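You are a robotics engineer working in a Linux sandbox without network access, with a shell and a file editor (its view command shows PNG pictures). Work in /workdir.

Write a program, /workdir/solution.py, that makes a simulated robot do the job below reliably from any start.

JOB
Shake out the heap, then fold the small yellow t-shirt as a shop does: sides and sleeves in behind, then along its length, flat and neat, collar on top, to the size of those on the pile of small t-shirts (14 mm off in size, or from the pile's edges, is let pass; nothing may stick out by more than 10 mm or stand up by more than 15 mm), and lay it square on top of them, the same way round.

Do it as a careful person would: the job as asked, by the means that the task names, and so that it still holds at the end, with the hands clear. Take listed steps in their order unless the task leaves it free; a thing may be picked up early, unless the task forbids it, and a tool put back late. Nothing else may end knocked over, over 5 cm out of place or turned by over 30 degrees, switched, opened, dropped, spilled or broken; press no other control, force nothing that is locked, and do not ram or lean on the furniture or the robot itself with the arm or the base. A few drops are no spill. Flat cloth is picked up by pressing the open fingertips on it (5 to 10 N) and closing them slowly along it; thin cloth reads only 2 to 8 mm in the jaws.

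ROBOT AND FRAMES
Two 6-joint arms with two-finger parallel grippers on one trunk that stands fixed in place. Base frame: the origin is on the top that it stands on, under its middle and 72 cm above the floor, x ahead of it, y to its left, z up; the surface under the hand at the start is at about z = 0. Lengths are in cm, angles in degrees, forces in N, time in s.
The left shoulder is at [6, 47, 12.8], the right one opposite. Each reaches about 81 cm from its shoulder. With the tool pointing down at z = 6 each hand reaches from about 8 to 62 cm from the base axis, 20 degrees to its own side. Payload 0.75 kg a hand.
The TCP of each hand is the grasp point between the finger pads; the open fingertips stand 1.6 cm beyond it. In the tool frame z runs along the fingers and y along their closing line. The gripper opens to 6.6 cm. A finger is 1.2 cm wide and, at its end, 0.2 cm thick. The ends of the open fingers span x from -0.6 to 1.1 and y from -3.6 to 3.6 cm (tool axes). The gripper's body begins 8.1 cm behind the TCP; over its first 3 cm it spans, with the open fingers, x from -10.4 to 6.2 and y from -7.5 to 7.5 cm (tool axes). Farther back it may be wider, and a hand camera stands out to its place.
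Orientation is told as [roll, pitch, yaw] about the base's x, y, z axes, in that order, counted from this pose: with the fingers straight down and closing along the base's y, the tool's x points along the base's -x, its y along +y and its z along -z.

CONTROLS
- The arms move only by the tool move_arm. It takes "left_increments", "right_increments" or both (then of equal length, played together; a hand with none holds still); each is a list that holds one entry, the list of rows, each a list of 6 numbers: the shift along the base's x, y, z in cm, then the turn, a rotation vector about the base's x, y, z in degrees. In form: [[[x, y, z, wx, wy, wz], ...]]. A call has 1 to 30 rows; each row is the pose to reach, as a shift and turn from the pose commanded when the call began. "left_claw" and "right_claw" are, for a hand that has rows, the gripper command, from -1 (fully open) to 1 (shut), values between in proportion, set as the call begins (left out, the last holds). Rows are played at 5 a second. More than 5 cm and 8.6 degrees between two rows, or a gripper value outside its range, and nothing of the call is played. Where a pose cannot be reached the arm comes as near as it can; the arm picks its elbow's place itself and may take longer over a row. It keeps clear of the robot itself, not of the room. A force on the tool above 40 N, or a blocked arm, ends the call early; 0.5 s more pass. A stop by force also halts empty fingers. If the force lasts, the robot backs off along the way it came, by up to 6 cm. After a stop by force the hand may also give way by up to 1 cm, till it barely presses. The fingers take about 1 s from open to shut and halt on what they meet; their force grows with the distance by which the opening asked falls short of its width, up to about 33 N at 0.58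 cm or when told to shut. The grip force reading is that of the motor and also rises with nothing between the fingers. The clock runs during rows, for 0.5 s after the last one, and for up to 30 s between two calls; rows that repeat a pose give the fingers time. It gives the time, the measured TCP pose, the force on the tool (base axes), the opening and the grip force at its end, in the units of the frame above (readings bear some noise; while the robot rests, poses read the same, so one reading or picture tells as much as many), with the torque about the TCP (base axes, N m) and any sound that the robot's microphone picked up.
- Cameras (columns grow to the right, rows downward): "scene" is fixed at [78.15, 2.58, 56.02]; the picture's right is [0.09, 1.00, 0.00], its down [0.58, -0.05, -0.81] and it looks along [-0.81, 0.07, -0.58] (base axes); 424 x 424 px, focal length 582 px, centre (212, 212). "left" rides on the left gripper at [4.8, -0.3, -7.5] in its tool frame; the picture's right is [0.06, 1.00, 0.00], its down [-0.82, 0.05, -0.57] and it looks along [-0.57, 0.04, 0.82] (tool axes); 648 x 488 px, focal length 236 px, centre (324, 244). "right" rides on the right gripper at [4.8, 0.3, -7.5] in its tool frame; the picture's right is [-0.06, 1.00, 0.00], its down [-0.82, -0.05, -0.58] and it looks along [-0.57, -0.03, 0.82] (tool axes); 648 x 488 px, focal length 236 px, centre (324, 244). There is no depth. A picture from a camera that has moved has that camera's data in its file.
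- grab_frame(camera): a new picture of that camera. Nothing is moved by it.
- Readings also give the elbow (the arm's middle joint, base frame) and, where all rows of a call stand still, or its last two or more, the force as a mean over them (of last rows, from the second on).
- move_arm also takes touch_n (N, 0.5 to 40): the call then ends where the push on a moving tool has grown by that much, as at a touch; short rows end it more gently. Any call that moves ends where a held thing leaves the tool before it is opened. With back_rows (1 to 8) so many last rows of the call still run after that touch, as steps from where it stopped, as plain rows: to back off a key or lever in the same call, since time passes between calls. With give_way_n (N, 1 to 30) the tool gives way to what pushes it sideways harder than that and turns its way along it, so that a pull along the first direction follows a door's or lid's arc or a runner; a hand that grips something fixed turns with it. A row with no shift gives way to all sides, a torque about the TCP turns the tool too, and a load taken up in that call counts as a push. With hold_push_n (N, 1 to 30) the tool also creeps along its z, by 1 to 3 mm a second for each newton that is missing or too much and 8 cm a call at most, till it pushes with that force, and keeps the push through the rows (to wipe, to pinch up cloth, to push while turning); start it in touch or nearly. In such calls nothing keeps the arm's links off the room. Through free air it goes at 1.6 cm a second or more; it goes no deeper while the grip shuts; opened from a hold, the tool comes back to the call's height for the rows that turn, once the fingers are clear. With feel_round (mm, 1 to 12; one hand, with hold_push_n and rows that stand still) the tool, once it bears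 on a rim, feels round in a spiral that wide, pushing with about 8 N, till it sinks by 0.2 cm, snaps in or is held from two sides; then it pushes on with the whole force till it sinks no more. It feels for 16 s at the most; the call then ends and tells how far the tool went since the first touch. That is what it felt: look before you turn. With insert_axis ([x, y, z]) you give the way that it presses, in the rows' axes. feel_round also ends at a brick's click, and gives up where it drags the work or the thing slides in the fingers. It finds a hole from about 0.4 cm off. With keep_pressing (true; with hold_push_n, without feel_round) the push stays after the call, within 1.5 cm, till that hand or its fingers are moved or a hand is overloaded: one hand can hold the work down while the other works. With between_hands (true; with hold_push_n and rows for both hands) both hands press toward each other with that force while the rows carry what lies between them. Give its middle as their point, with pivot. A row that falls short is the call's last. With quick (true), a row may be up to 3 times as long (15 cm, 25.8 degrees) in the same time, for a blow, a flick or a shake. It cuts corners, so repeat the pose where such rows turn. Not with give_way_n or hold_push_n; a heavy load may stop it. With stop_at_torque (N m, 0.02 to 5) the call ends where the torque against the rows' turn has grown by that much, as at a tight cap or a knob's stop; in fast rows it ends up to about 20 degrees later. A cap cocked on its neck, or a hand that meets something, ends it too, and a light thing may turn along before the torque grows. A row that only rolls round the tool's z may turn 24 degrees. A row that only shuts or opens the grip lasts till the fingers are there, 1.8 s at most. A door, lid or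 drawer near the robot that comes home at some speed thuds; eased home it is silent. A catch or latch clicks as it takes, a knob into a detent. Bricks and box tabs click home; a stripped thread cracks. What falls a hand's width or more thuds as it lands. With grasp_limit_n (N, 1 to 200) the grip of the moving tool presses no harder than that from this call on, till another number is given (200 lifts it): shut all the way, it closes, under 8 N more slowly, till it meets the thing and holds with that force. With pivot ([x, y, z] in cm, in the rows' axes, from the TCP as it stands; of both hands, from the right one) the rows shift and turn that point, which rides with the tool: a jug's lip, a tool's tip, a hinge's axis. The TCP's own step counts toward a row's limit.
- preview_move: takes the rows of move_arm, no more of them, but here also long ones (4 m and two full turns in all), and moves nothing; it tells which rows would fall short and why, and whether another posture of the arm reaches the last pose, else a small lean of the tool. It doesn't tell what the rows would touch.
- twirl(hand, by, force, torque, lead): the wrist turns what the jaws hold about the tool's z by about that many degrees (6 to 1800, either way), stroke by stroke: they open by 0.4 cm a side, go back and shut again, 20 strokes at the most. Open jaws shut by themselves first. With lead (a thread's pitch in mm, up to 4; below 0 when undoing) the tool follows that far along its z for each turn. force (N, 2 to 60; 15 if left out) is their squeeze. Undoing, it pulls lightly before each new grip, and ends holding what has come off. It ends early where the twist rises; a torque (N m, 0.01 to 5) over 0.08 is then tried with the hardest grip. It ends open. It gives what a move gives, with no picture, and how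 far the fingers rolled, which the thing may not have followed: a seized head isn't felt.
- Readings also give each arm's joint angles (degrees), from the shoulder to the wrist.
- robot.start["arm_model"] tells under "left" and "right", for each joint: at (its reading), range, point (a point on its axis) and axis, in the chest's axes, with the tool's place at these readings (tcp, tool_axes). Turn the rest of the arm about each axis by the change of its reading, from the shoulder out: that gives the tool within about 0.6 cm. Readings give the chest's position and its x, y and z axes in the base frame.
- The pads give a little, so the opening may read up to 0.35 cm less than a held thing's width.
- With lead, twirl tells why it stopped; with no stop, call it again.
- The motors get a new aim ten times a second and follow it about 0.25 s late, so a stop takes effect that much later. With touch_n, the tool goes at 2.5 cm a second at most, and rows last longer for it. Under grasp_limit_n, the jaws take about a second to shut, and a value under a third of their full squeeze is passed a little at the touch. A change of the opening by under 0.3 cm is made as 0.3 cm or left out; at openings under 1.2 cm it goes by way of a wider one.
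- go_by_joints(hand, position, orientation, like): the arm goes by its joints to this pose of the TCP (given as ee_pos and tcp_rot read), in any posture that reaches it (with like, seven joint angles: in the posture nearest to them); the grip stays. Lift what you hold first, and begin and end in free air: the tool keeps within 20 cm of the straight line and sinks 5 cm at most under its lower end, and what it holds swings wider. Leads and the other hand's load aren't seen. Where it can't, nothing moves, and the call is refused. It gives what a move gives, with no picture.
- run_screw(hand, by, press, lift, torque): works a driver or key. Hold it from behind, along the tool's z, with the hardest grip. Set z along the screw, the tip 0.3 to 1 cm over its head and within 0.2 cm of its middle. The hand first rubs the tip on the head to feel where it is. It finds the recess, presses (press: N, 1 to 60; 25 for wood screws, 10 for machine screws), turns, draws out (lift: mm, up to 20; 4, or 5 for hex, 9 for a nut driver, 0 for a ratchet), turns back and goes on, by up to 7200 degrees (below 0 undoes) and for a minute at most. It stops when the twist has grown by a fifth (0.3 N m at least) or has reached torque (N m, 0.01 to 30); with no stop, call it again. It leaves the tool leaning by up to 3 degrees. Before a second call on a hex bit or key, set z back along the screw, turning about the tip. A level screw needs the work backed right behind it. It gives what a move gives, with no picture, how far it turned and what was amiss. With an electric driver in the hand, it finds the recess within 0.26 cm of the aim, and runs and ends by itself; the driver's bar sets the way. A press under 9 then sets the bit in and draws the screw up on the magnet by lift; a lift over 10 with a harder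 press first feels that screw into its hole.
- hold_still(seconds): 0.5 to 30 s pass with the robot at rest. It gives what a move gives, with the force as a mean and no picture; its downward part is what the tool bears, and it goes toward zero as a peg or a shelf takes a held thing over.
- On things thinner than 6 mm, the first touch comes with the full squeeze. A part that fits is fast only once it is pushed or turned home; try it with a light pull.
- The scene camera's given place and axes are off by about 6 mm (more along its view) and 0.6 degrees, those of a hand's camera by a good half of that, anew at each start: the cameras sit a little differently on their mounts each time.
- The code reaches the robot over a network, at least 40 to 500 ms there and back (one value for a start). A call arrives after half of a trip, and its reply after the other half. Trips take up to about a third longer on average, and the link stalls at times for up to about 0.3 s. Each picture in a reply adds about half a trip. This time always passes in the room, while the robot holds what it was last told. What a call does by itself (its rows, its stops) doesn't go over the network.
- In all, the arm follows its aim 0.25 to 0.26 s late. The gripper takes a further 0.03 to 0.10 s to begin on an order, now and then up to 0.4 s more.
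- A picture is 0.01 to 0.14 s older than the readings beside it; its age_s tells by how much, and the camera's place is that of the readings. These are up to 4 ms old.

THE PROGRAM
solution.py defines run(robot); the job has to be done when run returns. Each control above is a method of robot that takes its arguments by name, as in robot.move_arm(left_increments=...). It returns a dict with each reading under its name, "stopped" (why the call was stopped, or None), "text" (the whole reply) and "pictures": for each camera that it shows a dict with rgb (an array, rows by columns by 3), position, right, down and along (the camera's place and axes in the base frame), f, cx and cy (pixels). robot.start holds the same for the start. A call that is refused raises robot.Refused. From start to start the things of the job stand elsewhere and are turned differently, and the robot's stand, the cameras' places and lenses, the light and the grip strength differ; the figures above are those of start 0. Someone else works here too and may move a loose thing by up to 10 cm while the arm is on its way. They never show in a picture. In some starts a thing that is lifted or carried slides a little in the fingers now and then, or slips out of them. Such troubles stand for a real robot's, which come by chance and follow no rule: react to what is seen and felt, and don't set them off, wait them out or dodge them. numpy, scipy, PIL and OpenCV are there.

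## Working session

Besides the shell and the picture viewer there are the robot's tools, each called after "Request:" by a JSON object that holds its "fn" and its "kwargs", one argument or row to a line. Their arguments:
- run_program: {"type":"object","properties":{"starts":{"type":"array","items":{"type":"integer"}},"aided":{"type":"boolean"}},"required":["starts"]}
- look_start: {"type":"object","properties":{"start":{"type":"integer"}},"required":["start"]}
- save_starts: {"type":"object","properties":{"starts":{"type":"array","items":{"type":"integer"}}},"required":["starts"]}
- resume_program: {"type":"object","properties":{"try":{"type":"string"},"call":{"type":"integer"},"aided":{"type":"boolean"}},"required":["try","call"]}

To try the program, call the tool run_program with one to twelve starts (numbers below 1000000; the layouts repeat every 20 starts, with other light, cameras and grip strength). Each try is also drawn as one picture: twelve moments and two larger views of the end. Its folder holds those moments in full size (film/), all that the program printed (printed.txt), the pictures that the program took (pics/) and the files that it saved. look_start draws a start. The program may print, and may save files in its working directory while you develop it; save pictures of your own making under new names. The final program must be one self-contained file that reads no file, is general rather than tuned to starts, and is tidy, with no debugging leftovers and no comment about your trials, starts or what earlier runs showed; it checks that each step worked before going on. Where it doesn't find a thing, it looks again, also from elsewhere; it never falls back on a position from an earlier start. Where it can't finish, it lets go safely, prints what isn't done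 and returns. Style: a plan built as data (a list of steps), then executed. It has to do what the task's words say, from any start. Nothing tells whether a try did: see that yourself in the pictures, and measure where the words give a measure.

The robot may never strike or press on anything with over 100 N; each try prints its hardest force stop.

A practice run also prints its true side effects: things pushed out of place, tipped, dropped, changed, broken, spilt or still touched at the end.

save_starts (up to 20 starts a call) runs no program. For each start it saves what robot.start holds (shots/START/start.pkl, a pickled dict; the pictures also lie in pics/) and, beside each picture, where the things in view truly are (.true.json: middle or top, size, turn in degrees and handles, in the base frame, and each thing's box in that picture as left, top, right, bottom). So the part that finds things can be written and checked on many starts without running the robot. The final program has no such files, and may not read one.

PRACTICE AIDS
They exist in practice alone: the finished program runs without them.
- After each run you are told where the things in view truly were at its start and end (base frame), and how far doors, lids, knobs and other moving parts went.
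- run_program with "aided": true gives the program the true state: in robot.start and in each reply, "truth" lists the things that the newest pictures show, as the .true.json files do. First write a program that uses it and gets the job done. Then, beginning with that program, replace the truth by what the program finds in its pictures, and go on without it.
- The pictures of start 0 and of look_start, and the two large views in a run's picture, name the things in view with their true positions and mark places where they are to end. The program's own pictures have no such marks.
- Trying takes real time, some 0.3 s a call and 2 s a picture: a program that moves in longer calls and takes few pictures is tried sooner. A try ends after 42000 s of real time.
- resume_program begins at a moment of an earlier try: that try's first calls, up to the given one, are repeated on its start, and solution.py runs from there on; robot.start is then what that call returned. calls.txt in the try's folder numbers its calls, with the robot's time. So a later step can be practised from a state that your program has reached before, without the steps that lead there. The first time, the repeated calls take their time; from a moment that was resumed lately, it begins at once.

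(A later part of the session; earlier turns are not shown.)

```bash
cd /workdir; cat src/i_job.py
```

```text
# ---------------------------------------------------------------- the job

# Places (x, y, z, yaw, lean) of the left and the right hand from which the cameras' errors are found.
LOOKOUTS = [((22, 14, 21, 0, 0), (30, -35, 21, 0, 0)), ((38, 14, 16, -90, 0), (34, -30, 28, 90, 0)),
            ((36, 14, 26, -50, 28), (32, -16, 18, 60, 0))]
# Slants and bearings for close looks at the pile: from over its middle, and from over each of its corners.
SIGHTS = ((8, 90), (25, 45), (25, 135), (25, 225), (25, 315))
MOST_SHAKES, MOST_LAYINGS, MOST_SETBACKS = 30, 3, 16


class Job(Hands):
    """The steps of the job. Each one ends by looking whether it has worked."""

    def __init__(self, robot):
        super().__init__(robot)
        self.scene = self.cloth = self.frame = self.pile = self.home = self.hem = self.stacked = None
        self.folded, self.spent = [], []
        self.shakes = self.hem_shakes = self.layings = 0

    def take(self, *arguments, **options):
        self.cloth = None
        super().take(*arguments, **options)

    def look_over(self):
        views = [self.look(camera, picture) for camera, picture in self.robot.start["pictures"].items()
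                 if self.state is self.robot.start or camera == "scene"]
        self.scene = next(view for view in views if view.camera == "scene")
        stations = [{hand: Pose(np.array(tip, float), attitude(yaw, lean, outward(hand, tip)))
                     for hand, (*tip, yaw, lean) in zip(HANDS, places)} for places in LOOKOUTS]
        for station in stations + [PARK]:
            self.move(station, step=10, rest=1)
            views += [self.look(hand) for hand in HANDS]
        self.errors, support = fit_camera_errors(views)
        self.robot.say("cal", support, {k: np.round(v, 3).tolist() for k, v in self.errors.items()})  # DEV
        for hand in HANDS:
            self.take_stock(hand)
        if min(support.values()) < 100:
            raise Setback("the cameras do not agree")
        self.cloth = Cloth([view for view in views if view.camera in HANDS])
        self.pile = next(filter(None, map(pile_in, views)), None)
        self.find_pile()

    # ------------------------------------------------------------ shaking out

    def shake_out(self):
        """Hangs the shirt by two ends, then by its hem, until it lies flat and face up with its collar away."""
        self.folded, self.hem_shakes = [], 0
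        while True:
            cloth = self.cloth = self.cloth or self.survey()
            if cloth.patch.area < 60:
                self.look_over()
                raise Setback("the shirt is not in sight")
            match = best_match(cloth.patch)
            flat = match.filled > 0.8 and all(match.near(place, side, 4.5) > 0.25
                                              for place in (NECK, HEM_CORNER) for side in (1, -1))
            face_up = flowers_face_up(cloth, match.frame) if flat else None
            self.robot.say("state", round(match.score, 2), round(match.filled, 2), flat, face_up, round(match.frame.up))  # DEV
            if face_up and abs(wrap(match.frame.up - FOLDING_PLACE.up)) < 15 \
                    and norm(match.frame.origin - FOLDING_PLACE.origin) < 8:
                self.frame, self.hem = match.frame, None
                return
            self.shakes += 1
            if self.shakes > MOST_SHAKES:
                raise Setback("the shirt will not lie flat")
            ends = [end for end in cloth.loose_ends() if self.pile.beyond(end.point) > 3.5]
            hems = self.likely_hems(cloth, ends, match, face_up) if len(ends) > 1 and self.hem_shakes < 3 else []
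            if not any(self.hang_by_hem(cloth, *hem) for hem in hems):
                self.hem, self.hem_shakes = None, 0
                if not self.shake_by_ends(cloth, ends):
                    self.draw_in(cloth)

    def likely_hems(self, cloth, ends, match, face_up):
        """Pairs of corners that may be the hem's, and whether the first of them is known to be the left hand's."""
        matched = {hand: match.frame.point(HEM_CORNER, SIDE[hand] * (-1 if face_up is False else 1)) for hand in HANDS}
        for places, known in filter(None, [face_up is not None and (matched, True), self.hem,
                                           match.score > 0.36 and (matched, False)]):
            corners = [min(ends, key=lambda end: norm(end.point - places[hand]) - 3 * end.worth) for hand in HANDS]
            if all(norm(corner.point - places[hand]) < 4 for hand, corner in zip(HANDS, corners)):
                yield corners, known
        corners = max(itertools.combinations(ends, 2), key=lambda pair: cloth.hem_likeness(*pair))
        if cloth.hem_likeness(*corners) > 0.25:
            yield corners, False

    def hang_by_hem(self, cloth, corners, known):
        """Lays the shirt out from its hem; if that would leave it face down, lays it sideways to change hands."""
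        grips = [corner_grip(corner) for corner in corners]

        def route(shares):
            hang = Hang(shares, HEM_DROP, HEM_SPAN)
            crossed = abs(wrap(azimuth(grips[0].point - grips[1].point) - 90)) > 125
            if not known or (shares["left"] is grips[0]) != crossed:
                return hang.lift() + hang.lay(SIDEWAYS if known and crossed else INWARD, 20, 1.5)

        try:
            hold = choose_hold(grips, route)
        except Setback:
            return False
        hang, right_way = Hang(hold.grips, HEM_DROP, HEM_SPAN), hold.grips["left"] is grips[0] if known else None
        shows = [] if known else showing_places(hang, hold.yaws, self.scene)[:5:4]
        self.take(cloth, hold)
        self.hem, self.hem_shakes = None, self.hem_shakes + 1
        self.carry(hang.lift(*shows[0]) if shows else hang.lift(), step=7)
        for middle, line in shows:
            if right_way is None:
                self.carry([hang.held(middle, HEM_DROP + 5, line)], rest=2)
                right_way = front_faces_away(self.look("scene"), *(self.pose(hand).tip for hand in HANDS))
                self.robot.say("facing", right_way, middle, line)  # DEV
        lay = hang.lay(SIDEWAYS, 0, 1.5) if right_way is False else hang.lay(INWARD, 20, 1.5)
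        self.carry(lay[:-1], step=6)
        self.let_go(lay[-1])
        self.hem = ({OTHER[hand] if right_way is False else hand: at(pose.tip) for hand, pose in lay[-1].items()},
                    right_way is not None)
        self.robot.say("did", "swap" if right_way is False else "hem")  # DEV
        return True

    def shake_by_ends(self, cloth, ends):
        """Shakes the shirt by two clear corners that lie far apart, at best by one that hung low the time before."""
        def promise(pair):
            fresh = any(all(norm(end.point - point) > 12 for point in self.spent) for end in pair)
            return norm(pair[0].point - pair[1].point) * np.prod([min(end.worth, 0.45) for end in pair]) * (0.6 + fresh)

        def route(shares):
            return Hang(shares, END_DROP).lift() + Hang(shares, END_DROP, WIDEST_SPAN).lay(AWAY)

        pairs = [pair for pair in itertools.combinations(ends, 2) if norm(pair[0].point - pair[1].point) > 12]
        for pair in sorted(pairs, key=promise, reverse=True)[:6]:
            with contextlib.suppress(Setback):
                hold = choose_hold([corner_grip(end) for end in pair], route)
                break
        else:
            return False
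        hang = Hang(hold.grips, END_DROP)
        self.take(cloth, hold, flat=False)
        self.carry(hang.lift(), step=8)
        self.draw_taut(hang)
        self.play({hand: [self.aim[hand].shifted(-6 * UP)] * 2 + [self.aim[hand]] * 2 for hand in HANDS}, quick=True)
        self.check_hold()
        lay = hang.lay(AWAY)
        self.carry(lay[:-1], step=6)
        self.let_go(lay[-1])
        self.spent = [at(pose.tip) for pose in lay[-1].values()]
        self.robot.say("did (ends)", round(hang.span, 1))  # DEV
        return True

    def draw_taut(self, hang):
        """Parts the hands until the cloth holds them back."""
        for hand in HANDS:
            self.take_stock(hand)
        while hang.span < WIDEST_SPAN:
            hang.span = min(max(hang.span + 5, 25), WIDEST_SPAN)
            self.carry(hang.lift()[-1:])
            reached = norm(self.pose("left").tip - self.pose("right").tip)
            self.robot.say("stretch", round(hang.span, 1), round(reached, 1))  # DEV
            if hang.span - reached > 1.8:
                hang.span = reached - 1
                return

    def draw_in(self, cloth):
        """Picks the shirt up with one hand, wherever it can be pinched, and draws it out in the middle of the table."""
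        cloth = Cloth(cloth.views, 3.0)
        spots = MAP[cloth.patch.depth > 2]
        beyond = self.pile.beyond(spots)

        def route(shares):
            return [{hand: wish(tip) for hand in shares} for tip in
                    (at(grip.point, 25), at(MIDDLE - (6, 0, 0), 40), at(MIDDLE + (10, 0, 0), 5), at(MIDDLE + (14, 0, 0), 1))]

        for k in np.random.default_rng(self.shakes).permutation(np.flatnonzero(abs(beyond - 1) > 4))[:20]:
            grip = Grip(spots[k], 0, 90, 4.5)
            with contextlib.suppress(Setback):
                hold = choose_hold([grip], route)
                break
        else:
            raise Setback("no hand can get at the shirt")
        floor = PILE_HEIGHT if beyond[k] < 0 else 0.0
        self.take(Cloth(cloth.views, floor + 2), hold, floor, flat=False)
        self.carry(route(hold.grips), step=6)
        self.let_go()
        self.robot.say("did draw")  # DEV

    # ------------------------------------------------------------ folding

    def check_folds(self):
        """Finds the shirt anew, and whether it lies flat with the folded sides tucked in."""
        if self.cloth is None:
            self.cloth = self.survey(0.7 if self.folded else 0.3)
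            if self.cloth.patch.area < 380:
                raise Spoilt("the shirt is bunched up")
            across, down = PATTERN.T
            limits = [side * (crease(side, down) + 0.7 if side in self.folded else CUFF_TOP[0]) for side in (-1, 1)]
            match = Match(self.cloth.patch, self.frame, np.c_[np.clip(across, *limits), down])
            self.frame = match.frame
            across, down = self.frame.place(self.cloth.patch.outline).T
            self.robot.say("edges", np.round(self.frame.origin, 1), round(self.frame.up), round(match.filled, 2), round(match.score, 2), np.round([extent(self.cloth.patch, self.frame, 0, d, 3.5) for d in (4, 11, 17, 25, 31)], 1).T.tolist(), self.robot.shirt and self.robot.shirt["top_z"])  # DEV
            if match.filled < 0.8 or any((side * across - crease(side, down)).max() > 4.5 for side in self.folded):
                raise Spoilt("the shirt does not lie flat with its sides in")
        return self.cloth

    def fold_side(self, side):
        cloth, frame = self.check_folds(), self.frame
        goal = Frame(frame.point((1.5, 0), side), frame.up) if self.folded else FOLDING_PLACE

        def route(grips):
            return side_route(grips, frame, goal, side)

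        hold = choose_hold(side_grips(cloth.patch, frame, side), route)
        stations = route(hold.grips)
        self.take(cloth, hold)
        self.carry(stations[:4], step=3.5)
        self.level_hands()
        self.carry(stations[4:-1], step=2.5)
        self.let_go(stations[-1], 2.2)
        self.robot.say("folded", side)  # DEV
        self.frame, self.folded = goal, self.folded + [side]
        self.check_folds()

    def level_hands(self):
        """Count the next move from the heights that the hands have got to, and keep the pull between them."""
        for hand in HANDS:
            rise = (self.pose(hand).tip - self.aim[hand].tip)[2] * UP
            self.command[hand], self.aim[hand] = self.command[hand].shifted(rise), self.aim[hand].shifted(rise)

    def fold_onto_pile(self):
        cloth, frame = self.check_folds(), self.frame
        top, bottom = extent(cloth.patch, frame, 1, 0, 5.5)
        down = (top + bottom - HEM_MIDDLE[1]) / 2 + UPPER_HALF
        right, left = extent(cloth.patch, frame, 0, down)
        fold = Frame(frame.point(((left + right) / 2, down)), frame.up)

        def route(grips):
            return length_route(grips, fold, self.pile)

        hold = choose_hold([Grip(frame.point((across, down)), frame.up, 0, LIFT_GAP)
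                            for across in (left - LIFT_INSET, right + LIFT_INSET)], route)
        self.take(cloth, hold)
        self.robot.say("pinched", [self.gap(h) for h in HANDS], [round(57 * p.rot[2, 0]) for p in hold.poses.values()])  # DEV
        self.carry(route(hold.grips)[:3], step=3.5, rest=1)
        self.look("scene")  # DEV
        for seen in filter(None, (pile_in(self.look(hand)) for hand in HANDS)):
            if norm(seen.centre - self.pile.centre) > 2.5:
                self.pile = seen._replace(up=self.pile.up + wrap(2 * (seen.up - self.pile.up)) / 2)
        stations = route(hold.grips)
        self.carry(stations[2:4], step=3.5)
        for hand in HANDS:
            self.take_stock(hand)
        self.carry(stations[4:-1], step=3)
        self.robot.say("laid", [(np.round(self.pose(h).tip - self.aim[h].tip, 1).tolist(), self.gap(h)) for h in HANDS]); self.look("right")  # DEV
        self.let_go(stations[-1], 2.8)
        self.robot.say("folded length", round(top, 1), round(bottom, 1), round(left - right, 1))  # DEV
        self.layings += 1
        if (amiss := self.measure_stack()) and self.layings < MOST_LAYINGS:
            raise Spoilt(amiss)

    # ------------------------------------------------------------ the pile

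    def stack_in(self, views):
        """The yellow shirt on the pile."""
        cloth = Cloth(views, STACK_HEIGHT, self.pile.beyond(MAP) < 10)
        return cloth if cloth.sights[0].area > 150 else None

    def pile_under(self, shirt):
        """The pile has moved as the shirt on it has."""
        was, pile = self.stacked
        return pile._replace(centre=shirt.frame.point(was.frame.place(pile.centre)), up=pile.up + shirt.up - was.up)

    def find_pile(self):
        """Looks at the pile from close by, and round about if it is not where it was."""
        self.park()
        places = [self.pile.centre] if self.pile else []
        for place, sight in itertools.product(places + [at((32, y)) for y in (-30, -45, -15)], SIGHTS[:2]):
            view = self.look_from(at(place, PILE_HEIGHT), *sight)
            stack = self.stacked and self.stack_in([view])
            pile = self.pile_under(fit_box(stack.patch, self.pile.up)) if stack else pile_in(view)
            if pile:
                self.pile = pile
                self.robot.say("pile", np.round(pile.centre[:2], 1), round(pile.up), [(t["centre"][:2], round(wrap(t["yaw"] + 90))) for k, t in sorted(self.robot.things.items())[::-1] if "folded" in k])  # DEV
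                return
        raise Setback("the pile is not in sight")

    def slide_pile(self, pushes):
        self.park()
        for _, push in sorted(pushes, key=lambda option: option[0])[:200]:
            with contextlib.suppress(Setback):
                hand, approach, stations = push_poses(push)
                break
        else:
            raise Setback("no hand can slide the pile")
        self.robot.say("push", hand, np.round(push.goal.centre[:2], 1), round(push.goal.up), "risk", round(push.risk, 2))  # DEV
        self.go(*approach, stations[0], step=9, rest=1, gaps={hand: FULL_GAP})
        self.take_stock(hand)
        self.pile = push.goal
        self.go(*stations[1:-2], step=2)
        self.go(*stations[-2:])
        self.find_pile()

    def fetch_pile(self):
        self.find_pile()
        self.home = self.home or self.pile
        for _ in range(4):
            if out_of_hand(self.pile) < 0.5:
                self.park()
                return
            self.slide_pile(pushes_into_reach(self.pile, self.check_folds().patch.outline))
        raise Setback("the pile is not within reach of both hands")

    def return_pile(self):
        if self.home is None:
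            return
        self.find_pile()
        for _ in range(4):
            if norm(self.pile.centre - self.home.centre) < 2.7 and abs(wrap(self.pile.up - self.home.up)) < 17:
                return
            self.slide_pile(pushes_toward(self.pile, self.home))
        raise Setback("the pile is not back in its place")

    def clear_pile(self):
        """Takes the shirt away if it has come to lie on the pile or against it."""
        self.stacked = None
        for _ in range(3):
            self.cloth = self.survey()
            if not (self.pile.beyond(self.cloth.patch.outline) < 0.5).any():
                return
            self.draw_in(self.cloth)
        raise Setback("the shirt is still on the pile")

    def measure_stack(self):
        """What is amiss with the shirt on the pile, if anything."""
        self.park()
        stack = self.stack_in([self.look_from(at(self.pile.centre, STACK_HEIGHT), slant, self.pile.up + bearing)
                               for slant, bearing in SIGHTS])
        self.park()
        if not stack:
            raise Spoilt("the shirt is not on the pile")
        self.stacked = fit_box(stack.sights[0], self.pile.up), self.pile
        found = faults(stack, self.pile)
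        self.robot.say("box", *faults.note, "top", self.robot.shirt and self.robot.shirt["top_z"], found)  # DEV
        return found and "the folded shirt " + " and ".join(found)

    def report(self):
        amiss = self.measure_stack()
        print(f"Not done: {amiss}" if amiss else "The shirt lies folded on the pile.")


class Step(NamedTuple):
    name: str
    action: object
    arguments: tuple = ()


SLIDE_BACK = Step("slide the pile back to its place", Job.return_pile)
PLAN = [Step("find the heap and the pile", Job.look_over),
        Step("shake the shirt out and lay it face up", Job.shake_out),
        Step("fold one side and its sleeve in behind", Job.fold_side, (-1,)),
        Step("fold the other side and its sleeve in behind", Job.fold_side, (1,)),
        Step("slide the pile to where both hands reach it", Job.fetch_pile),
        Step("fold the shirt along its length onto the pile", Job.fold_onto_pile),
        SLIDE_BACK,
        Step("look the finished pile over", Job.report)]
START_OVER = [Step("take the shirt off the pile", Job.clear_pile), SLIDE_BACK, *PLAN[1:]]


def run(robot):
    job, steps, setbacks = Job(robot), list(PLAN), 0
    while steps:
        try:
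            steps[0].action(job, *steps[0].arguments)
            steps.pop(0)
        except (Setback, robot.Refused) as trouble:
            print(f"Could not {steps[0].name}: {trouble}")
            robot.say("setback", steps[0].name[:9], trouble)  # DEV
            job.put_down()
            setbacks += 1
            if isinstance(trouble, Spoilt):
                steps = list(START_OVER)
            if setbacks >= MOST_SETBACKS:
                print("Not done: " + "; ".join(step.name for step in steps))
                steps = [SLIDE_BACK] if setbacks == MOST_SETBACKS else []
    job.park()
```

```bash
cd /workdir; cat src/d_cloth.py src/e_find.py
```

```text
# ---------------------------------------------------------------- the shirt as seen from above

# The shirt's pattern: how far each place is from the middle line, and how far down from the collar.
NAPE, NECK, SEAM, CUFF_TOP, CUFF_END = (0, 1.2), (4.4, 0), (11.2, 3.3), (20.0, 10.2), (16.2, 16.0)
ARMPIT, HEM_CORNER, HEM_MIDDLE = (12.4, 14.8), (12.7, 34.2), (0, 34.6)
HALF_PATTERN = np.array([NAPE, NECK, SEAM, CUFF_TOP, CUFF_END, ARMPIT, HEM_CORNER, HEM_MIDDLE], float)
PATTERN = np.r_[HALF_PATTERN, HALF_PATTERN[-2:0:-1] * [-1, 1]]
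PACE = 0.5


class Frame(NamedTuple):
    """Where a shirt lies: the point between the collar's two tips, and the azimuth from hem to collar."""
    origin: np.ndarray
    up: float

    @property
    def axes(self):
        return np.array([heading(self.up + 90), -heading(self.up)])

    def point(self, place, side=1):
        return self.origin + np.multiply(place, [side, 1]) @ self.axes

    def place(self, points):
        return (points - self.origin) @ self.axes.T


LEVEL = Frame(np.zeros(3), 0.0)


def paced(loop, smoothing):
    """Evenly spaced points along a closed line, running anticlockwise, and the outward normal at each."""
    loop = loop if cv2.contourArea(np.float32(loop[:, :2]), True) > 0 else loop[::-1]
    loop = np.r_[loop, loop[:1]]
    run = np.r_[0, np.cumsum(norm(np.diff(loop, axis=0)))]
    points = np.stack([np.interp(np.arange(0, run[-1], PACE), run, column) for column in loop.T], 1)
    ahead = gaussian_filter1d(points, smoothing, axis=0, order=1, mode="wrap")
    return points, np.cross(ahead, UP) / np.maximum(norm(ahead), 1e-6)[:, None]


class Patch:
    """A region of the map with its outline."""

    def __init__(self, mask, seen):
        self.mask = binary_fill_holes(largest(blur(mask, 0.8) > 0.5))
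        self.seen = seen & ~grown(mask & ~grown(self.mask, 2), 2)
        self.area = self.mask.sum() * CELL ** 2
        self.depth = CELL * (distance_transform_edt(self.mask) - distance_transform_edt(~self.mask) + 0.5 - self.mask)
        self.outline = self.normals = np.zeros((0, 3))
        if self.area > 4:
            cells = max(cv2.findContours(np.uint8(self.mask), cv2.RETR_EXTERNAL, cv2.CHAIN_APPROX_NONE)[0], key=len)
            loop = gaussian_filter1d(MAP[cells[:, 0, 1], cells[:, 0, 0]], 0.8, axis=0, mode="wrap")
            self.outline, self.normals = paced(loop, 1.2)
            self.outline += self.normals * CELL / 2
            self.centre = MAP[self.mask].mean(0)
        self.in_sight = on_map(shrunk(seen, 3), self.outline) > 0.5

    def corners(self):
        """The outline's convex corners, each with its inward direction and how sharp it is."""
        def bend(reach):
            back, ahead = (np.roll(self.outline, by, 0) - self.outline for by in (reach, -reach))
            return wrap(azimuth(ahead.T) - azimuth(-back.T)), back + ahead

        (fine, _), (coarse, inward) = bend(2), bend(5)
        sharpness = np.minimum(fine + 15, coarse) / 90
        peaks = (fine + coarse == maximum_filter1d(fine + coarse, 9, mode="wrap")) & (sharpness > 0.4)
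        peaks &= minimum_filter1d(self.in_sight, 5, mode="wrap")
        return [Corner(self.outline[i], unit(inward[i]), min(sharpness[i], 1.0)) for i in np.flatnonzero(peaks)]


class Corner(NamedTuple):
    point: np.ndarray
    inward: np.ndarray
    worth: float


def on_map(values, points):
    cells = (np.asarray(points)[..., :2] - MAP_ORIGIN) / CELL
    return map_coordinates(np.float32(values), cells.reshape(-1, 2).T, order=1, mode="nearest").reshape(cells.shape[:-1])


def seen_from(view, pixels, z, region=True):
    seen = view.sample(view.open_pixels(), MAP + z * UP) > 0.99
    return Patch(region & seen & (view.sample(pixels, MAP + z * UP) > 0.5), seen)


def common(patches):
    """What some view shows and no view rules out."""
    shown = np.any([patch.mask for patch in patches], 0)
    ruled_out = np.any([patch.seen & (patch.depth < -CELL) for patch in patches], 0)
    return Patch(shown & ~ruled_out, np.any([patch.seen for patch in patches], 0))


class Cloth:
    """The yellow shirt on the table, from several views."""

    def __init__(self, views, z=0.3, region=True):
        self.views, self.z = views, z
        self.sights = [seen_from(view, view.yellow, z, region) for view in views]
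        self.patch = common(self.sights)

    def loose_ends(self):
        """Corners to take hold of. Those that lie flat show at one spot from all sides, and are worth more."""
        found = [(view, corner) for view, sight in zip(self.views, self.sights) if sight.area > 4
                 for corner in sight.corners() if on_map(self.patch.depth, corner.point) > -0.8]
        ends = [corner._replace(worth=0.3 * corner.worth) for corner in self.patch.corners()]
        for view, corner in found:
            alike = [(v, c) for v, c in found if norm(c.point - corner.point) < 0.7 and c.inward @ corner.inward > 0.7]
            slants = [(v.place - corner.point) / v.place[2] for v, _ in alike]
            flat = min(max(norm(a - b) for a in slants for b in slants) / 0.6, 1)
            point, inward, worth = (np.mean(values, 0) for values in zip(*(c for _, c in alike)))
            ends.append(Corner(point, unit(inward), worth * (0.5 + 0.5 * flat)))
        kept = []
        for end in sorted(ends, key=lambda end: -end.worth):
            if all(norm(end.point - other.point) > 2.5 for other in kept):
                kept.append(end)
        return kept

    def hem_likeness(self, a, b):
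        """How much two corners look like the hem's: square, as far apart as it is long, and a straight edge between."""
        along, apart = unit(b.point - a.point), norm(b.point - a.point)
        crooked = abs(on_map(self.patch.depth, np.linspace(a.point, b.point, 16))).mean()
        askew = max(abs(a.inward @ along - 0.8), abs(b.inward @ along + 0.8))
        return np.exp(-((apart - 24.8) / 3.5) ** 2 - (crooked / 0.7) ** 2 - (askew / 0.4) ** 2) * min(a.worth, b.worth, 0.5) * 2


class Match:
    """A pattern laid over a patch so that as much of their outlines as can be runs together."""

    def __init__(self, patch, frame, pattern=PATTERN):
        self.patch, self.frame = patch, frame
        own_edge, own_normals = paced(LEVEL.point(pattern), 1.2)
        self.places = LEVEL.place(own_edge)
        outline, normals = patch.outline[patch.in_sight], patch.normals[patch.in_sight]
        tree = cKDTree(np.c_[outline, 2 * normals])
        for reach in (2.5, 2.0, 1.5, 1.5, 1.0, 1.0, 1.0, 1.0):
            rot = turn(self.frame.up * UP)
            edge = self.frame.origin + own_edge @ rot.T
            apart, nearest = tree.query(np.c_[edge, 2 * own_normals @ rot.T])
            self.support = np.exp(-0.5 * (apart / reach) ** 2)
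            normal = normals[nearest]
            slopes = np.c_[normal[:, :2], np.cross(edge - self.frame.origin, normal)[:, 2]] * self.support[:, None]
            off = ((outline[nearest] - edge) * normal).sum(1) * self.support
            change = np.linalg.solve(slopes.T @ slopes + 0.1 * np.eye(3), slopes.T @ off)
            self.frame = Frame(self.frame.origin + at(change), self.frame.up + np.degrees(change[2]))
        cells = (self.frame.point(pattern)[:, :2] - MAP_ORIGIN) / CELL
        inside = cv2.fillPoly(np.zeros(patch.mask.shape, np.uint8), [np.int32(cells[:, ::-1].round())], 1) > 0
        self.filled = (inside & patch.mask).sum() / max(inside.sum(), 1)
        self.spilt = (patch.mask & ~grown(inside, 4)).sum() / patch.mask.sum()
        self.score = self.support.mean() - 0.7 * self.spilt

    def near(self, place, side, radius):
        """How well the outline bears out the pattern round one of its places, from 0 to 1."""
        return self.support[norm(self.places - np.multiply(place, [side, 1])) < radius].mean()


def best_match(patch):
    """Tries the pattern in every direction, at the shift that most pieces of the outline vote for."""
    outline, normals = patch.outline[patch.in_sight], patch.normals[patch.in_sight]
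    own_edge, own_normals = paced(LEVEL.point(PATTERN), 1.2)
    guesses = []
    for up in range(0, 360, 6):
        rot = turn(up * UP)
        ours, theirs = np.nonzero(normals @ (own_normals @ rot.T).T > 0.96)
        shifts = outline[ours] - (own_edge @ rot.T)[theirs] - patch.centre
        votes = blur(np.histogram2d(shifts[:, 0], shifts[:, 1], 80, [[-40, 40]] * 2)[0], 1.2)
        middles = np.indices(votes.shape).transpose(1, 2, 0) - 39.5 - 17 * heading(up)[:2]
        votes *= norm(middles) < 11
        best = np.unravel_index(votes.argmax(), votes.shape)
        guesses.append((votes[best], Frame(patch.centre + at(np.subtract(best, 39.5)), up)))
    peaks = maximum_filter1d([votes for votes, _ in guesses], 3, mode="wrap")
    return max((Match(patch, frame) for (votes, frame), peak in zip(guesses, peaks) if votes == peak),
               key=lambda match: match.score)


class Box(NamedTuple):
    """A folded shirt: its middle, the azimuth of its collar, its width and its length."""
    centre: np.ndarray
    up: float
    width: float
    length: float

    @property
    def frame(self):
        return Frame(self.centre, self.up)

    def beyond(self, points):
        """How far points lie outside the nearest edge."""
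        return (abs(self.frame.place(points)) - [self.width / 2, self.length / 2]).max(-1)


def fit_box(patch, up):
    def box(values):
        return Box(at(values), *values[2:])

    outline = patch.outline[patch.in_sight]
    facing = np.exp(4j * np.radians(azimuth(patch.normals[patch.in_sight].T) - up)).sum()
    up += np.degrees(np.angle(facing)) / 4
    guess = np.r_[patch.centre[:2], up, np.ptp(Frame(patch.centre, up).place(outline), axis=0) - 1]
    return box(least_squares(lambda values: box(values).beyond(outline), guess, loss="cauchy", f_scale=0.5).x)


# ---------------------------------------------------------------- the flowers and the pile

FLOWERS_DOWN, FLOWERS_APART, FLOWERS_ON_PILE = 7.8, 4.35, 0.5
PILE_WIDTH, PILE_LENGTH, PILE_HEIGHT, STACK_HEIGHT = 16.3, 17.8, 4.0, 6.0
MOST_OFF, MOST_OUT, MOST_UP, BLUR = 1.4, 1.0, 1.5, 0.3  # What the job lets pass, and how unsure a measure is.


def sheet(across, down, pace=CELL):
    """Evenly spaced places between these bounds."""
    return np.stack(np.meshgrid(np.arange(*across, pace), np.arange(*down, pace)), -1)


def flowers(view, ground, grid):
    """The middles of the flowers that a view shows on cloth of one colour, as points of a grid."""
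    count, labels, stats, _ = cv2.connectedComponentsWithStats(np.uint8(view.sample(view.petal, grid) > 0.5))
    ground = view.sample(ground, grid)
    blobs = [labels == k for k in range(1, count) if 0.5 < stats[k, cv2.CC_STAT_AREA] * CELL ** 2 < 16]
    return [grid[blob].mean(0) for blob in blobs if ground[grown(blob, 7) & ~grown(blob, 3)].mean() > 0.6]


def flowers_face_up(cloth, frame):
    return any(sum(norm(frame.place(spot) - (0, FLOWERS_DOWN)) < 7
                   for spot in flowers(view, view.yellow, MAP + cloth.z * UP)) >= 2 for view in cloth.views)


def front_faces_away(view, left, right):
    """Whether a shirt that hangs by its hem from these points has its front away from the robot; None if hidden."""
    along, middle = unit(left - right), (left + right) / 2
    grid = middle + sheet((-12, 12), (14, 46)) @ [along, -UP]
    facing = unit(at(view.place - middle)) @ cross(along, UP)
    found = len(flowers(view, view.yellow, grid))
    if abs(facing) < 0.3 or found == 1:
        return None
    if found:
        return bool(facing > 0)
    yellow, wood = (view.sample(colour, grid[:, 28:-28]).mean(1) for colour in (view.yellow, view.wood))
    collar = np.argmax(wood > 0.6)
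    return bool(facing < 0) if collar > 50 and yellow[:collar - 20].min() > 0.8 else None


def pile_in(view):
    """The pile, known by the row of flowers on its white top shirt and by the shade of that shirt's collar."""
    def collar_shade(frame):
        places = sheet((-6.5, 6.5), (-6.5, -1.5))
        light, ring = view.sample(view.light, frame.point(places)), norm((places - (0, -8)) / (5.2, 5.5))
        shade = np.median(light[ring > 1.05]) - np.median(light[(ring > 0.7) & (ring < 0.95)])
        return shade if view.sample(view.white, frame.point(places)).mean() > 0.9 else 0.03

    spots = flowers(view, view.white, MAP + (PILE_HEIGHT - 0.25) * UP)
    for first, middle, last in itertools.permutations(spots, 3):
        if abs(norm(last - first) - 2 * FLOWERS_APART) < 1.3 and norm((first + last) / 2 - middle) < 0.8:
            row = max((Frame((first + middle + last) / 3, azimuth(last - first) + side) for side in (90, -90)),
                      key=collar_shade)
            return Box(at(row.point((-FLOWERS_ON_PILE, 0))), wrap(row.up), PILE_WIDTH, PILE_LENGTH)
    return None


def surface(views, frame):
    """The heights of the yellow cloth that the first view shows, from how its grain is shifted in the others."""
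    places = sheet((-12, 12), (-12, 12), CELL / 2)
    grid = frame.point(places) + STACK_HEIGHT * UP
    lights = [view.sample(view.light, grid) for view in views]
    grains = [np.uint8(np.clip(128 + 1200 * (blur(light, 1) - blur(light, 6)), 0, 255)) for light in lights]
    slants = [(places - frame.place(view.place)) / (view.place[2] - STACK_HEIGHT) for view in views]
    flow = cv2.DISOpticalFlow_create(cv2.DISOPTICAL_FLOW_PRESET_MEDIUM)
    rises = [CELL / 2 * dot(flow.calc(grains[0], grain, None), parallax) / dot(parallax, parallax)
             for grain, parallax in zip(grains, slants - slants[0]) if norm(parallax).min() > 0.15]
    inside = shrunk(views[0].sample(views[0].yellow, grid) > 0.5, 5)
    return STACK_HEIGHT + (np.median(rises, 0)[inside] if rises and inside.any() else np.zeros(1))


def edge_reach(cloth, pile, direction):
    """How far the cloth's edge lies from the pile's middle, at most and mostly, seen from as near over it as can be."""
    found = []
    for view, sight in zip(cloth.views, cloth.sights):
        reach = (sight.outline - pile.centre)[sight.in_sight & (sight.normals @ direction > 0.5)] @ direction
        if len(reach) > 12:
            aside = (view.place - pile.centre) @ direction - reach.max()
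            found.append((reach.max(), np.median(reach), 1 / (3 + abs(aside)) ** 3))
    if not found:
        raise Spoilt("the shirt is not on the pile")
    return np.average(np.array(found)[:, :2], 0, np.array(found)[:, 2])


def faults(cloth, pile):
    """What is amiss with the folded shirt on the pile, in words."""
    (top, _), left, bottom, right = (edge_reach(cloth, pile, heading(pile.up + 90 * k)) for k in range(4))
    offs = np.array([[left[0], right[0]], [top, bottom[0]]]) - [[pile.width / 2], [pile.length / 2]]
    heights = surface(cloth.views, pile.frame)
    measures = [("is {:.0f} mm off in size", abs(offs.sum(1)).max(), MOST_OFF),
                ("is {:.0f} mm off the pile's edge", abs(offs).max(), MOST_OFF),
                ("sticks out by {:.0f} mm", max(most - mostly for most, mostly in (left, bottom, right)), MOST_OUT),
                ("stands up by {:.0f} mm", np.percentile(heights, 99.5) - np.median(heights), MOST_UP)]
    found = [words.format(10 * value) for words, value, most in measures if value > most + BLUR]
    if not flowers_face_up(cloth, Frame(pile.frame.point((0, -pile.length / 2)), pile.up)):
        found.append("does not show its front")
    faults.note = np.round(offs, 1).tolist(), [round(m[1], 1) for m in measures], np.round(np.percentile(heights, [50, 99.5]), 1)  # DEV
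    return found
```

```bash
cd /workdir; cat src/b_see.py; cat dev/dry.sh; cat dev/t29.py; cat dev/lite.py; cat dev/ed.py
```

```text
# ---------------------------------------------------------------- cameras

CELL = 0.25
MAP_ORIGIN = np.array([-4.0, -68.0])
MAP = np.stack(np.meshgrid(np.arange(MAP_ORIGIN[0], 74, CELL), np.arange(MAP_ORIGIN[1], 50, CELL), [0.0],
                           indexing="ij"), -1)[:, :, 0]
# How far each camera's data may be off: six joint offsets, then the mount's shift and turn.
SPREAD = {"left": np.array([1.2, 0.5, 0.5, 3, 3, 3, 0.25, 0.25, 0.25, 0.3, 0.3, 0.3]),
          "right": np.array([1.2, 0.5, 0.5, 3, 3, 3, 0.25, 0.25, 0.25, 0.3, 0.3, 0.3]),
          "scene": np.array([0.5, 0.5, 0.8, 0.5, 0.5, 0.5])}

# Corners round one finger, from its tip.
FINGER = np.array([[-0.6, 0, 0], [0.6, 0, 0], [-0.6, 0.3, 0], [-1.6, 0, 7], [1.4, 0, 7], [-1.9, 4.5, 6], [1.4, 4.5, 6],
                   [-2, 5, 9], [3, 0, 9]])


def blur(image, sigma):
    return cv2.GaussianBlur(np.asarray(image, np.float32), (0, 0), sigma)


def disc(radius):
    return cv2.getStructuringElement(cv2.MORPH_ELLIPSE, (2 * radius + 1, 2 * radius + 1))


def grown(mask, radius):
    return cv2.dilate(mask.astype(np.uint8), disc(radius)) > 0


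def shrunk(mask, radius):
    return cv2.erode(mask.astype(np.uint8), disc(radius)) > 0


def largest(mask):
    count, labels, stats, _ = cv2.connectedComponentsWithStats(mask.astype(np.uint8))
    return labels == 1 + stats[1:, cv2.CC_STAT_AREA].argmax() if count > 1 else mask


class View:
    """One picture, its camera's place, and what each pixel shows by its colour."""

    def __init__(self, camera, picture, reading=None, gap=FULL_GAP, table_colour=None):
        self.camera, self.rgb, self.focal, self.reading, self.gap = camera, picture["rgb"], picture["f"], reading, gap
        self.centre = np.array([picture["cx"], picture["cy"]]) - 0.5
        axes = np.array([picture["right"], picture["down"], picture["along"]]).T
        self.told = np.array(picture["position"], float), Rotation.from_matrix(axes).as_matrix()
        self.place, self.axes = self.told
        self.lines = joint_lines(camera, reading) if camera in HANDS else []
        self.light = np.log(self.rgb.sum(2, dtype=np.float32) + 30)
        self._sort_colours(table_colour)

    def _sort_colours(self, known):
        """Colours are judged against the table's, which takes out the camera's cast and exposure."""
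        smooth = blur(self.rgb, 0.8) + 3
        red, green, blue = np.log(smooth).transpose(2, 0, 1)
        warm, gold, level = red - green, green - blue, smooth.sum(2)
        rows, columns = np.indices(level.shape)
        rays = self.rays(np.stack([columns, rows], -1))
        spots = self.place + rays * (self.place[2] / np.maximum(-rays[..., 2:], 1e-3))
        table = (abs(spots[..., 0] - 35) < 30) & (abs(spots[..., 1] + 5) < 50) & (warm + gold > 0.25) & (level > 130)
        if known:
            table &= (abs(warm - known[0]) < 0.12) & (abs(gold - known[1] - 1.5 * (warm - known[0])) < 0.1)
        if table.sum() < 2000:
            self.table_colour = known or [np.median(a) for a in (warm, gold, level)]
        else:
            self.table_colour = [np.median(a[table]) for a in (warm, gold, level)]
        warm0, gold0, level0 = self.table_colour
        self.tint = (gold - gold0) - 1.5 * (warm - warm0)
        self.pale = (gold0 + warm0) - (gold + warm)
        self.level = level / level0
        self.yellow = (self.tint > 0.23) & (self.pale < 0.35) & (self.level > 0.2)
        self.white = (self.pale > 0.4) & (self.level > 0.7)
        self.petal = (self.tint < -0.25) & (self.level > 0.3)
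        self.wood = shrunk((abs(self.tint) < 0.2) & (abs(self.pale) < 0.4) & (self.level > 0.35), 2)

    def correct(self, error):
        (place, axes), self.error = self.told, error
        self.place, self.axes = displaced(self.lines, error[:-6], place + axes @ error[-6:-3], axes @ turn(error[-3:]))

    def open_pixels(self):
        """The pixels that the camera's own fingers leave free."""
        fingers = np.zeros(self.light.shape, np.uint8)
        if self.reading:
            tip, rot = displaced(self.lines, self.error[:-6], *self.reading)
            for side in (1, -1):
                corners = tip + ((FINGER + [0, self.gap / 2, 0]) * [1, side, 1]) @ rot.T
                cv2.fillConvexPoly(fingers, cv2.convexHull(self.pixels(corners).astype(np.int32)), 1)
        return ~grown(fingers, 9)

    def rays(self, pixels):
        flat = (pixels - self.centre) / self.focal
        return np.concatenate([flat, np.ones_like(flat[..., :1])], -1) @ self.axes.T

    def spots(self, pixels, z=0.0):
        rays = self.rays(pixels)
        return self.place + rays * ((z - self.place[2]) / rays[..., 2:])

    def pixels(self, points):
        local = (points - self.place) @ self.axes
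        return self.centre + self.focal * local[..., :2] / np.maximum(local[..., 2:], 1e-2)

    def sample(self, image, points):
        """The values that an image of this view has at a grid of points; zero outside of the view."""
        where = np.clip(self.pixels(points), -9, 9999).astype(np.float32)
        return cv2.remap(np.asarray(image, np.float32), where, None, cv2.INTER_LINEAR)


def feature_matches(views):
    """Pairs of pixels that show the same spot of the room, for the pairs of views of one hand."""
    sift = cv2.SIFT_create(2000, contrastThreshold=0.01)
    found = [sift.detectAndCompute(cv2.cvtColor(view.rgb, cv2.COLOR_RGB2GRAY), None) for view in views]
    matches = []
    for (a, (keys_a, marks_a)), (b, (keys_b, marks_b)) in itertools.combinations(zip(views, found), 2):
        if a.camera != b.camera or min(len(keys_a), len(keys_b)) < 25:
            continue
        pairs = np.array([keys_a[best.queryIdx].pt + keys_b[best.trainIdx].pt
                          for best, second in cv2.BFMatcher().knnMatch(marks_a, marks_b, k=2)
                          if best.distance < 0.75 * second.distance]).reshape(-1, 4) - 0.25
        pairs = pairs[norm(pairs[:, :2] - pairs[:, 2:]) > 3]
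        if len(pairs) < 25:
            continue
        _, agree = cv2.findEssentialMat((pairs[:, :2] - a.centre) / a.focal, (pairs[:, 2:] - b.centre) / b.focal,
                                        np.eye(3), cv2.RANSAC, 0.999, 1 / a.focal)
        if agree is not None and np.count_nonzero(agree) >= 22:
            pairs = pairs[agree.ravel() > 0]
            matches.append((a, b, pairs[::1 + len(pairs) // 150]))
    return matches


def grain_map(view):
    """The table's grain as seen from straight above, and where the view shows it."""
    shown = (view.sample(view.wood, MAP) > 0.5) & (norm(MAP - at(view.place)) < 1.7 * view.place[2])
    light = view.sample(blur(view.light, 0.8), MAP) * shown
    fine, coarse = (blur(light, sigma) / (blur(shown, sigma) + 1e-4) for sigma in (0.7, 2.5))
    shown = shrunk(shown, 3)
    return np.clip(fine - coarse, -0.05, 0.05) * shown, shown


def grain_matches(views, search, half=14):
    """Pairs of pixels that show the same spot of the table, each with a weight for either direction."""
    matches = []
    grains = [grain_map(view) for view in views]
    wide = half + search
    for (a, (grain_a, shown_a)), (b, (grain_b, shown_b)) in itertools.combinations(zip(views, grains), 2):
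        shared = cv2.blur(np.float32(shown_a & shown_b), (2 * half + 1, 2 * half + 1))
        rows = []
        for i, j in wide + 18 * np.argwhere(shared[wide:-wide:18, wide:-wide:18] > 0.97):
            score = cv2.matchTemplate(grain_b[i - wide:i + wide + 1, j - wide:j + wide + 1],
                                      grain_a[i - half:i + half + 1, j - half:j + half + 1], cv2.TM_CCOEFF_NORMED)
            u, v = np.unravel_index(score.argmax(), score.shape)
            if score[u, v] < 0.55 or min(u, v) == 0 or max(u, v) == 2 * search:
                continue
            peak = score[u - 1:u + 2, v - 1:v + 2].astype(float)
            slope = np.array([peak[2, 1] - peak[0, 1], peak[1, 2] - peak[1, 0]]) / 2
            skew = (peak[0, 2] + peak[2, 0] - peak[2, 2] - peak[0, 0]) / 4
            curve = np.array([[2 * peak[1, 1] - peak[2, 1] - peak[0, 1], skew],
                              [skew, 2 * peak[1, 1] - peak[1, 2] - peak[1, 0]]])
            sharpness, directions = np.linalg.eigh(curve)
            if sharpness[0] > 1e-6:
                shift = np.clip(np.linalg.solve(curve, slope), -1, 1) + [u - search, v - search]
                weight = (directions * np.sqrt(sharpness / sharpness[1]) * [0.5, 1]).T
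                rows.append(np.r_[a.pixels(MAP[i, j]), b.pixels(MAP[i, j] + at(shift * CELL)), weight.ravel()])
        if len(rows) > 3:
            matches.append((a, b, np.array(rows)))
    return matches


def fit_camera_errors(views):
    """The errors that make all views agree, and for each hand how many spots of the table bear them out."""
    def errors(scaled):
        return {name: part * SPREAD[name] for name, part in zip(SPREAD, np.split(scaled, [12, 24]))}

    def off_line(a, b, pairs):
        rays_a, rays_b, base = a.rays(pairs[:, :2]), b.rays(pairs[:, 2:]), b.place - a.place
        plane_a, plane_b = np.cross(base, rays_a), np.cross(base, rays_b)
        scale = np.hypot(norm(plane_b @ a.axes[:, :2]), norm(plane_a @ b.axes[:, :2]))
        return a.focal * (rays_a * plane_b).sum(1) / scale

    def off_spot(a, b, rows):
        apart = (a.spots(rows[:, :2]) - b.spots(rows[:, 2:4]))[:, :2]
        return np.einsum("nij,nj->ni", rows[:, 4:].reshape(-1, 2, 2), apart) / 0.1

    def misfit(scaled):
        for view in views:
            view.correct(errors(scaled)[view.camera])
        off = np.concatenate([[0.0]] + [off_line(*m) for m in features] + [off_spot(*m).ravel() for m in grain])
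        return np.r_[off / (1 + off ** 2) ** 0.4, 1.5 * scaled]

    features, grain, scaled = feature_matches(views), [], np.zeros(30)
    for search in (0, 12, 6):
        if search:
            grain = grain_matches(views, search)
        scaled = least_squares(misfit, scaled, max_nfev=30, ftol=1e-4).x
        misfit(scaled)
    support = {hand: sum(int((norm(off_spot(*m)) < 1).sum()) for m in grain if hand in (m[0].camera, m[1].camera))
               for hand in HANDS}
    return errors(scaled), support


#!/bin/bash
cd /workdir && ./build.sh; cd dev; L=("$@"); h=$(( (${#L[@]}+1)/2 ))
OMP_NUM_THREADS=1 python3 fake.py ${L[@]:0:$h} > /tmp/a.txt 2>&1 &
OMP_NUM_THREADS=1 python3 fake.py ${L[@]:$h} > /tmp/b.txt 2>&1; wait
for n in $@; do echo -n "== $n "; grep '>>' /tmp/f_start$n/trace.txt | grep 'variant\|did\|setback\|folded\|push \|facing\|crash\|pinched' | cut -c6-70 | tr '\n' ';'; echo; done; grep -hv '>>' /tmp/a.txt /tmp/b.txt; for n in $@; do grep -A30 '>> crash' /tmp/f_start$n/trace.txt | tail -7; done
"""length lift: calibrated spans, in-plane leans, and the corners' moves"""
from show import *
import glob
for d in sorted(glob.glob('/workdir/runs/'+sys.argv[1]+'_*')):
    run=d.split('/')[-1]; log=load(run)
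    try: err=errors_of(log)
    except Exception: continue
    A=Arms.__new__(Arms); A.errors=err; T=None; out=[]; edges=var=''
    for e in log:
        for t in (e.get('reply') or {}).get('truth') or []:
            if 'yellow' in t['name']: T=t
        if e['what']=='say':
            if e['text'].startswith('edges') and not out: edges=e['text'][e['text'].index('[['):]
            if e['text'].startswith('variant'): var=e['text']
            if e['text'].startswith('aim') and out: out.append('      '+e['text'])
            if e['text'].startswith(('box','setback')) and out: out.append('      '+e['text'][:110]); break
        if e['what']=='move_arm' and 'fold_onto_pile' in e['who'] and ('take' in e['who'] or 'carry' in e['who']):
            A.state=e['reply']; P=[A.pose(h) for h in HANDS]; F=Frame(at((P[0].tip+P[1].tip)/2),azimuth(P[0].tip-P[1].tip)-90)
            lean=[s*np.degrees(np.arcsin(p.rot[:,2]@F.axes[0])) for s,p in zip((1,-1),P)]
            yaw=[wrap(2*(azimuth(p.rot[:,1])-F.up))/2 for p in P]
            pts=np.array(T['own_corners']+[T['neck']])
            out.append('  #%3d span %4.1f z %4.1f dz %4.1f lean %3.0f %3.0f yaw %3.0f %3.0f gap %.2f %.2f | '%(e['n'],norm(P[0].tip-P[1].tip),(P[0].tip[2]+P[1].tip[2])/2,P[0].tip[2]-P[1].tip[2],*lean,*yaw,A.gap('left'),A.gap('right'))+' | '.join('%5.1f %5.1f'%(F.place(p)[0],np.hypot(F.place(p)[1],p[2]-(P[0].tip[2]+P[1].tip[2])/2)) for p in pts))
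    if out: print('==',run,var,edges); print('\n'.join(out))
"""logs without pictures, cached"""
from show import *
import os
def lite(run):
    f=f'/workdir/dev/set/{run}.lite'
    if not os.path.exists(f):
        log=load(run); err=errors_of(log); T={}
        for e in log:
            r=e.get('reply') or {}
            r.pop('pictures',None)
            for t in r.get('truth') or []: T[t['name']]=t
            e['things']=dict(T)
        pickle.dump((log,err),open(f,'wb'))
    return pickle.load(open(f,'rb'))
def runs(*pats): return [d.split('/')[-1] for p in pats for d in sorted(glob.glob('/workdir/runs/'+p+'*'))]
def arms(e,err):
    A=Arms.__new__(Arms); A.errors=err; A.state=e['last']; return A
def sub(p,a,b):
    p='/workdir/'+p; s=open(p).read(); assert s.count(a)==1,(p,s.count(a),a); open(p,'w').write(s.replace(a,b))
def cut(p,a,b,new):
    p='/workdir/'+p; s=open(p).read(); i=s.index(a); j=s.index(b,i) if b else len(s); open(p,'w').write(s[:i]+new+s[j:])
```

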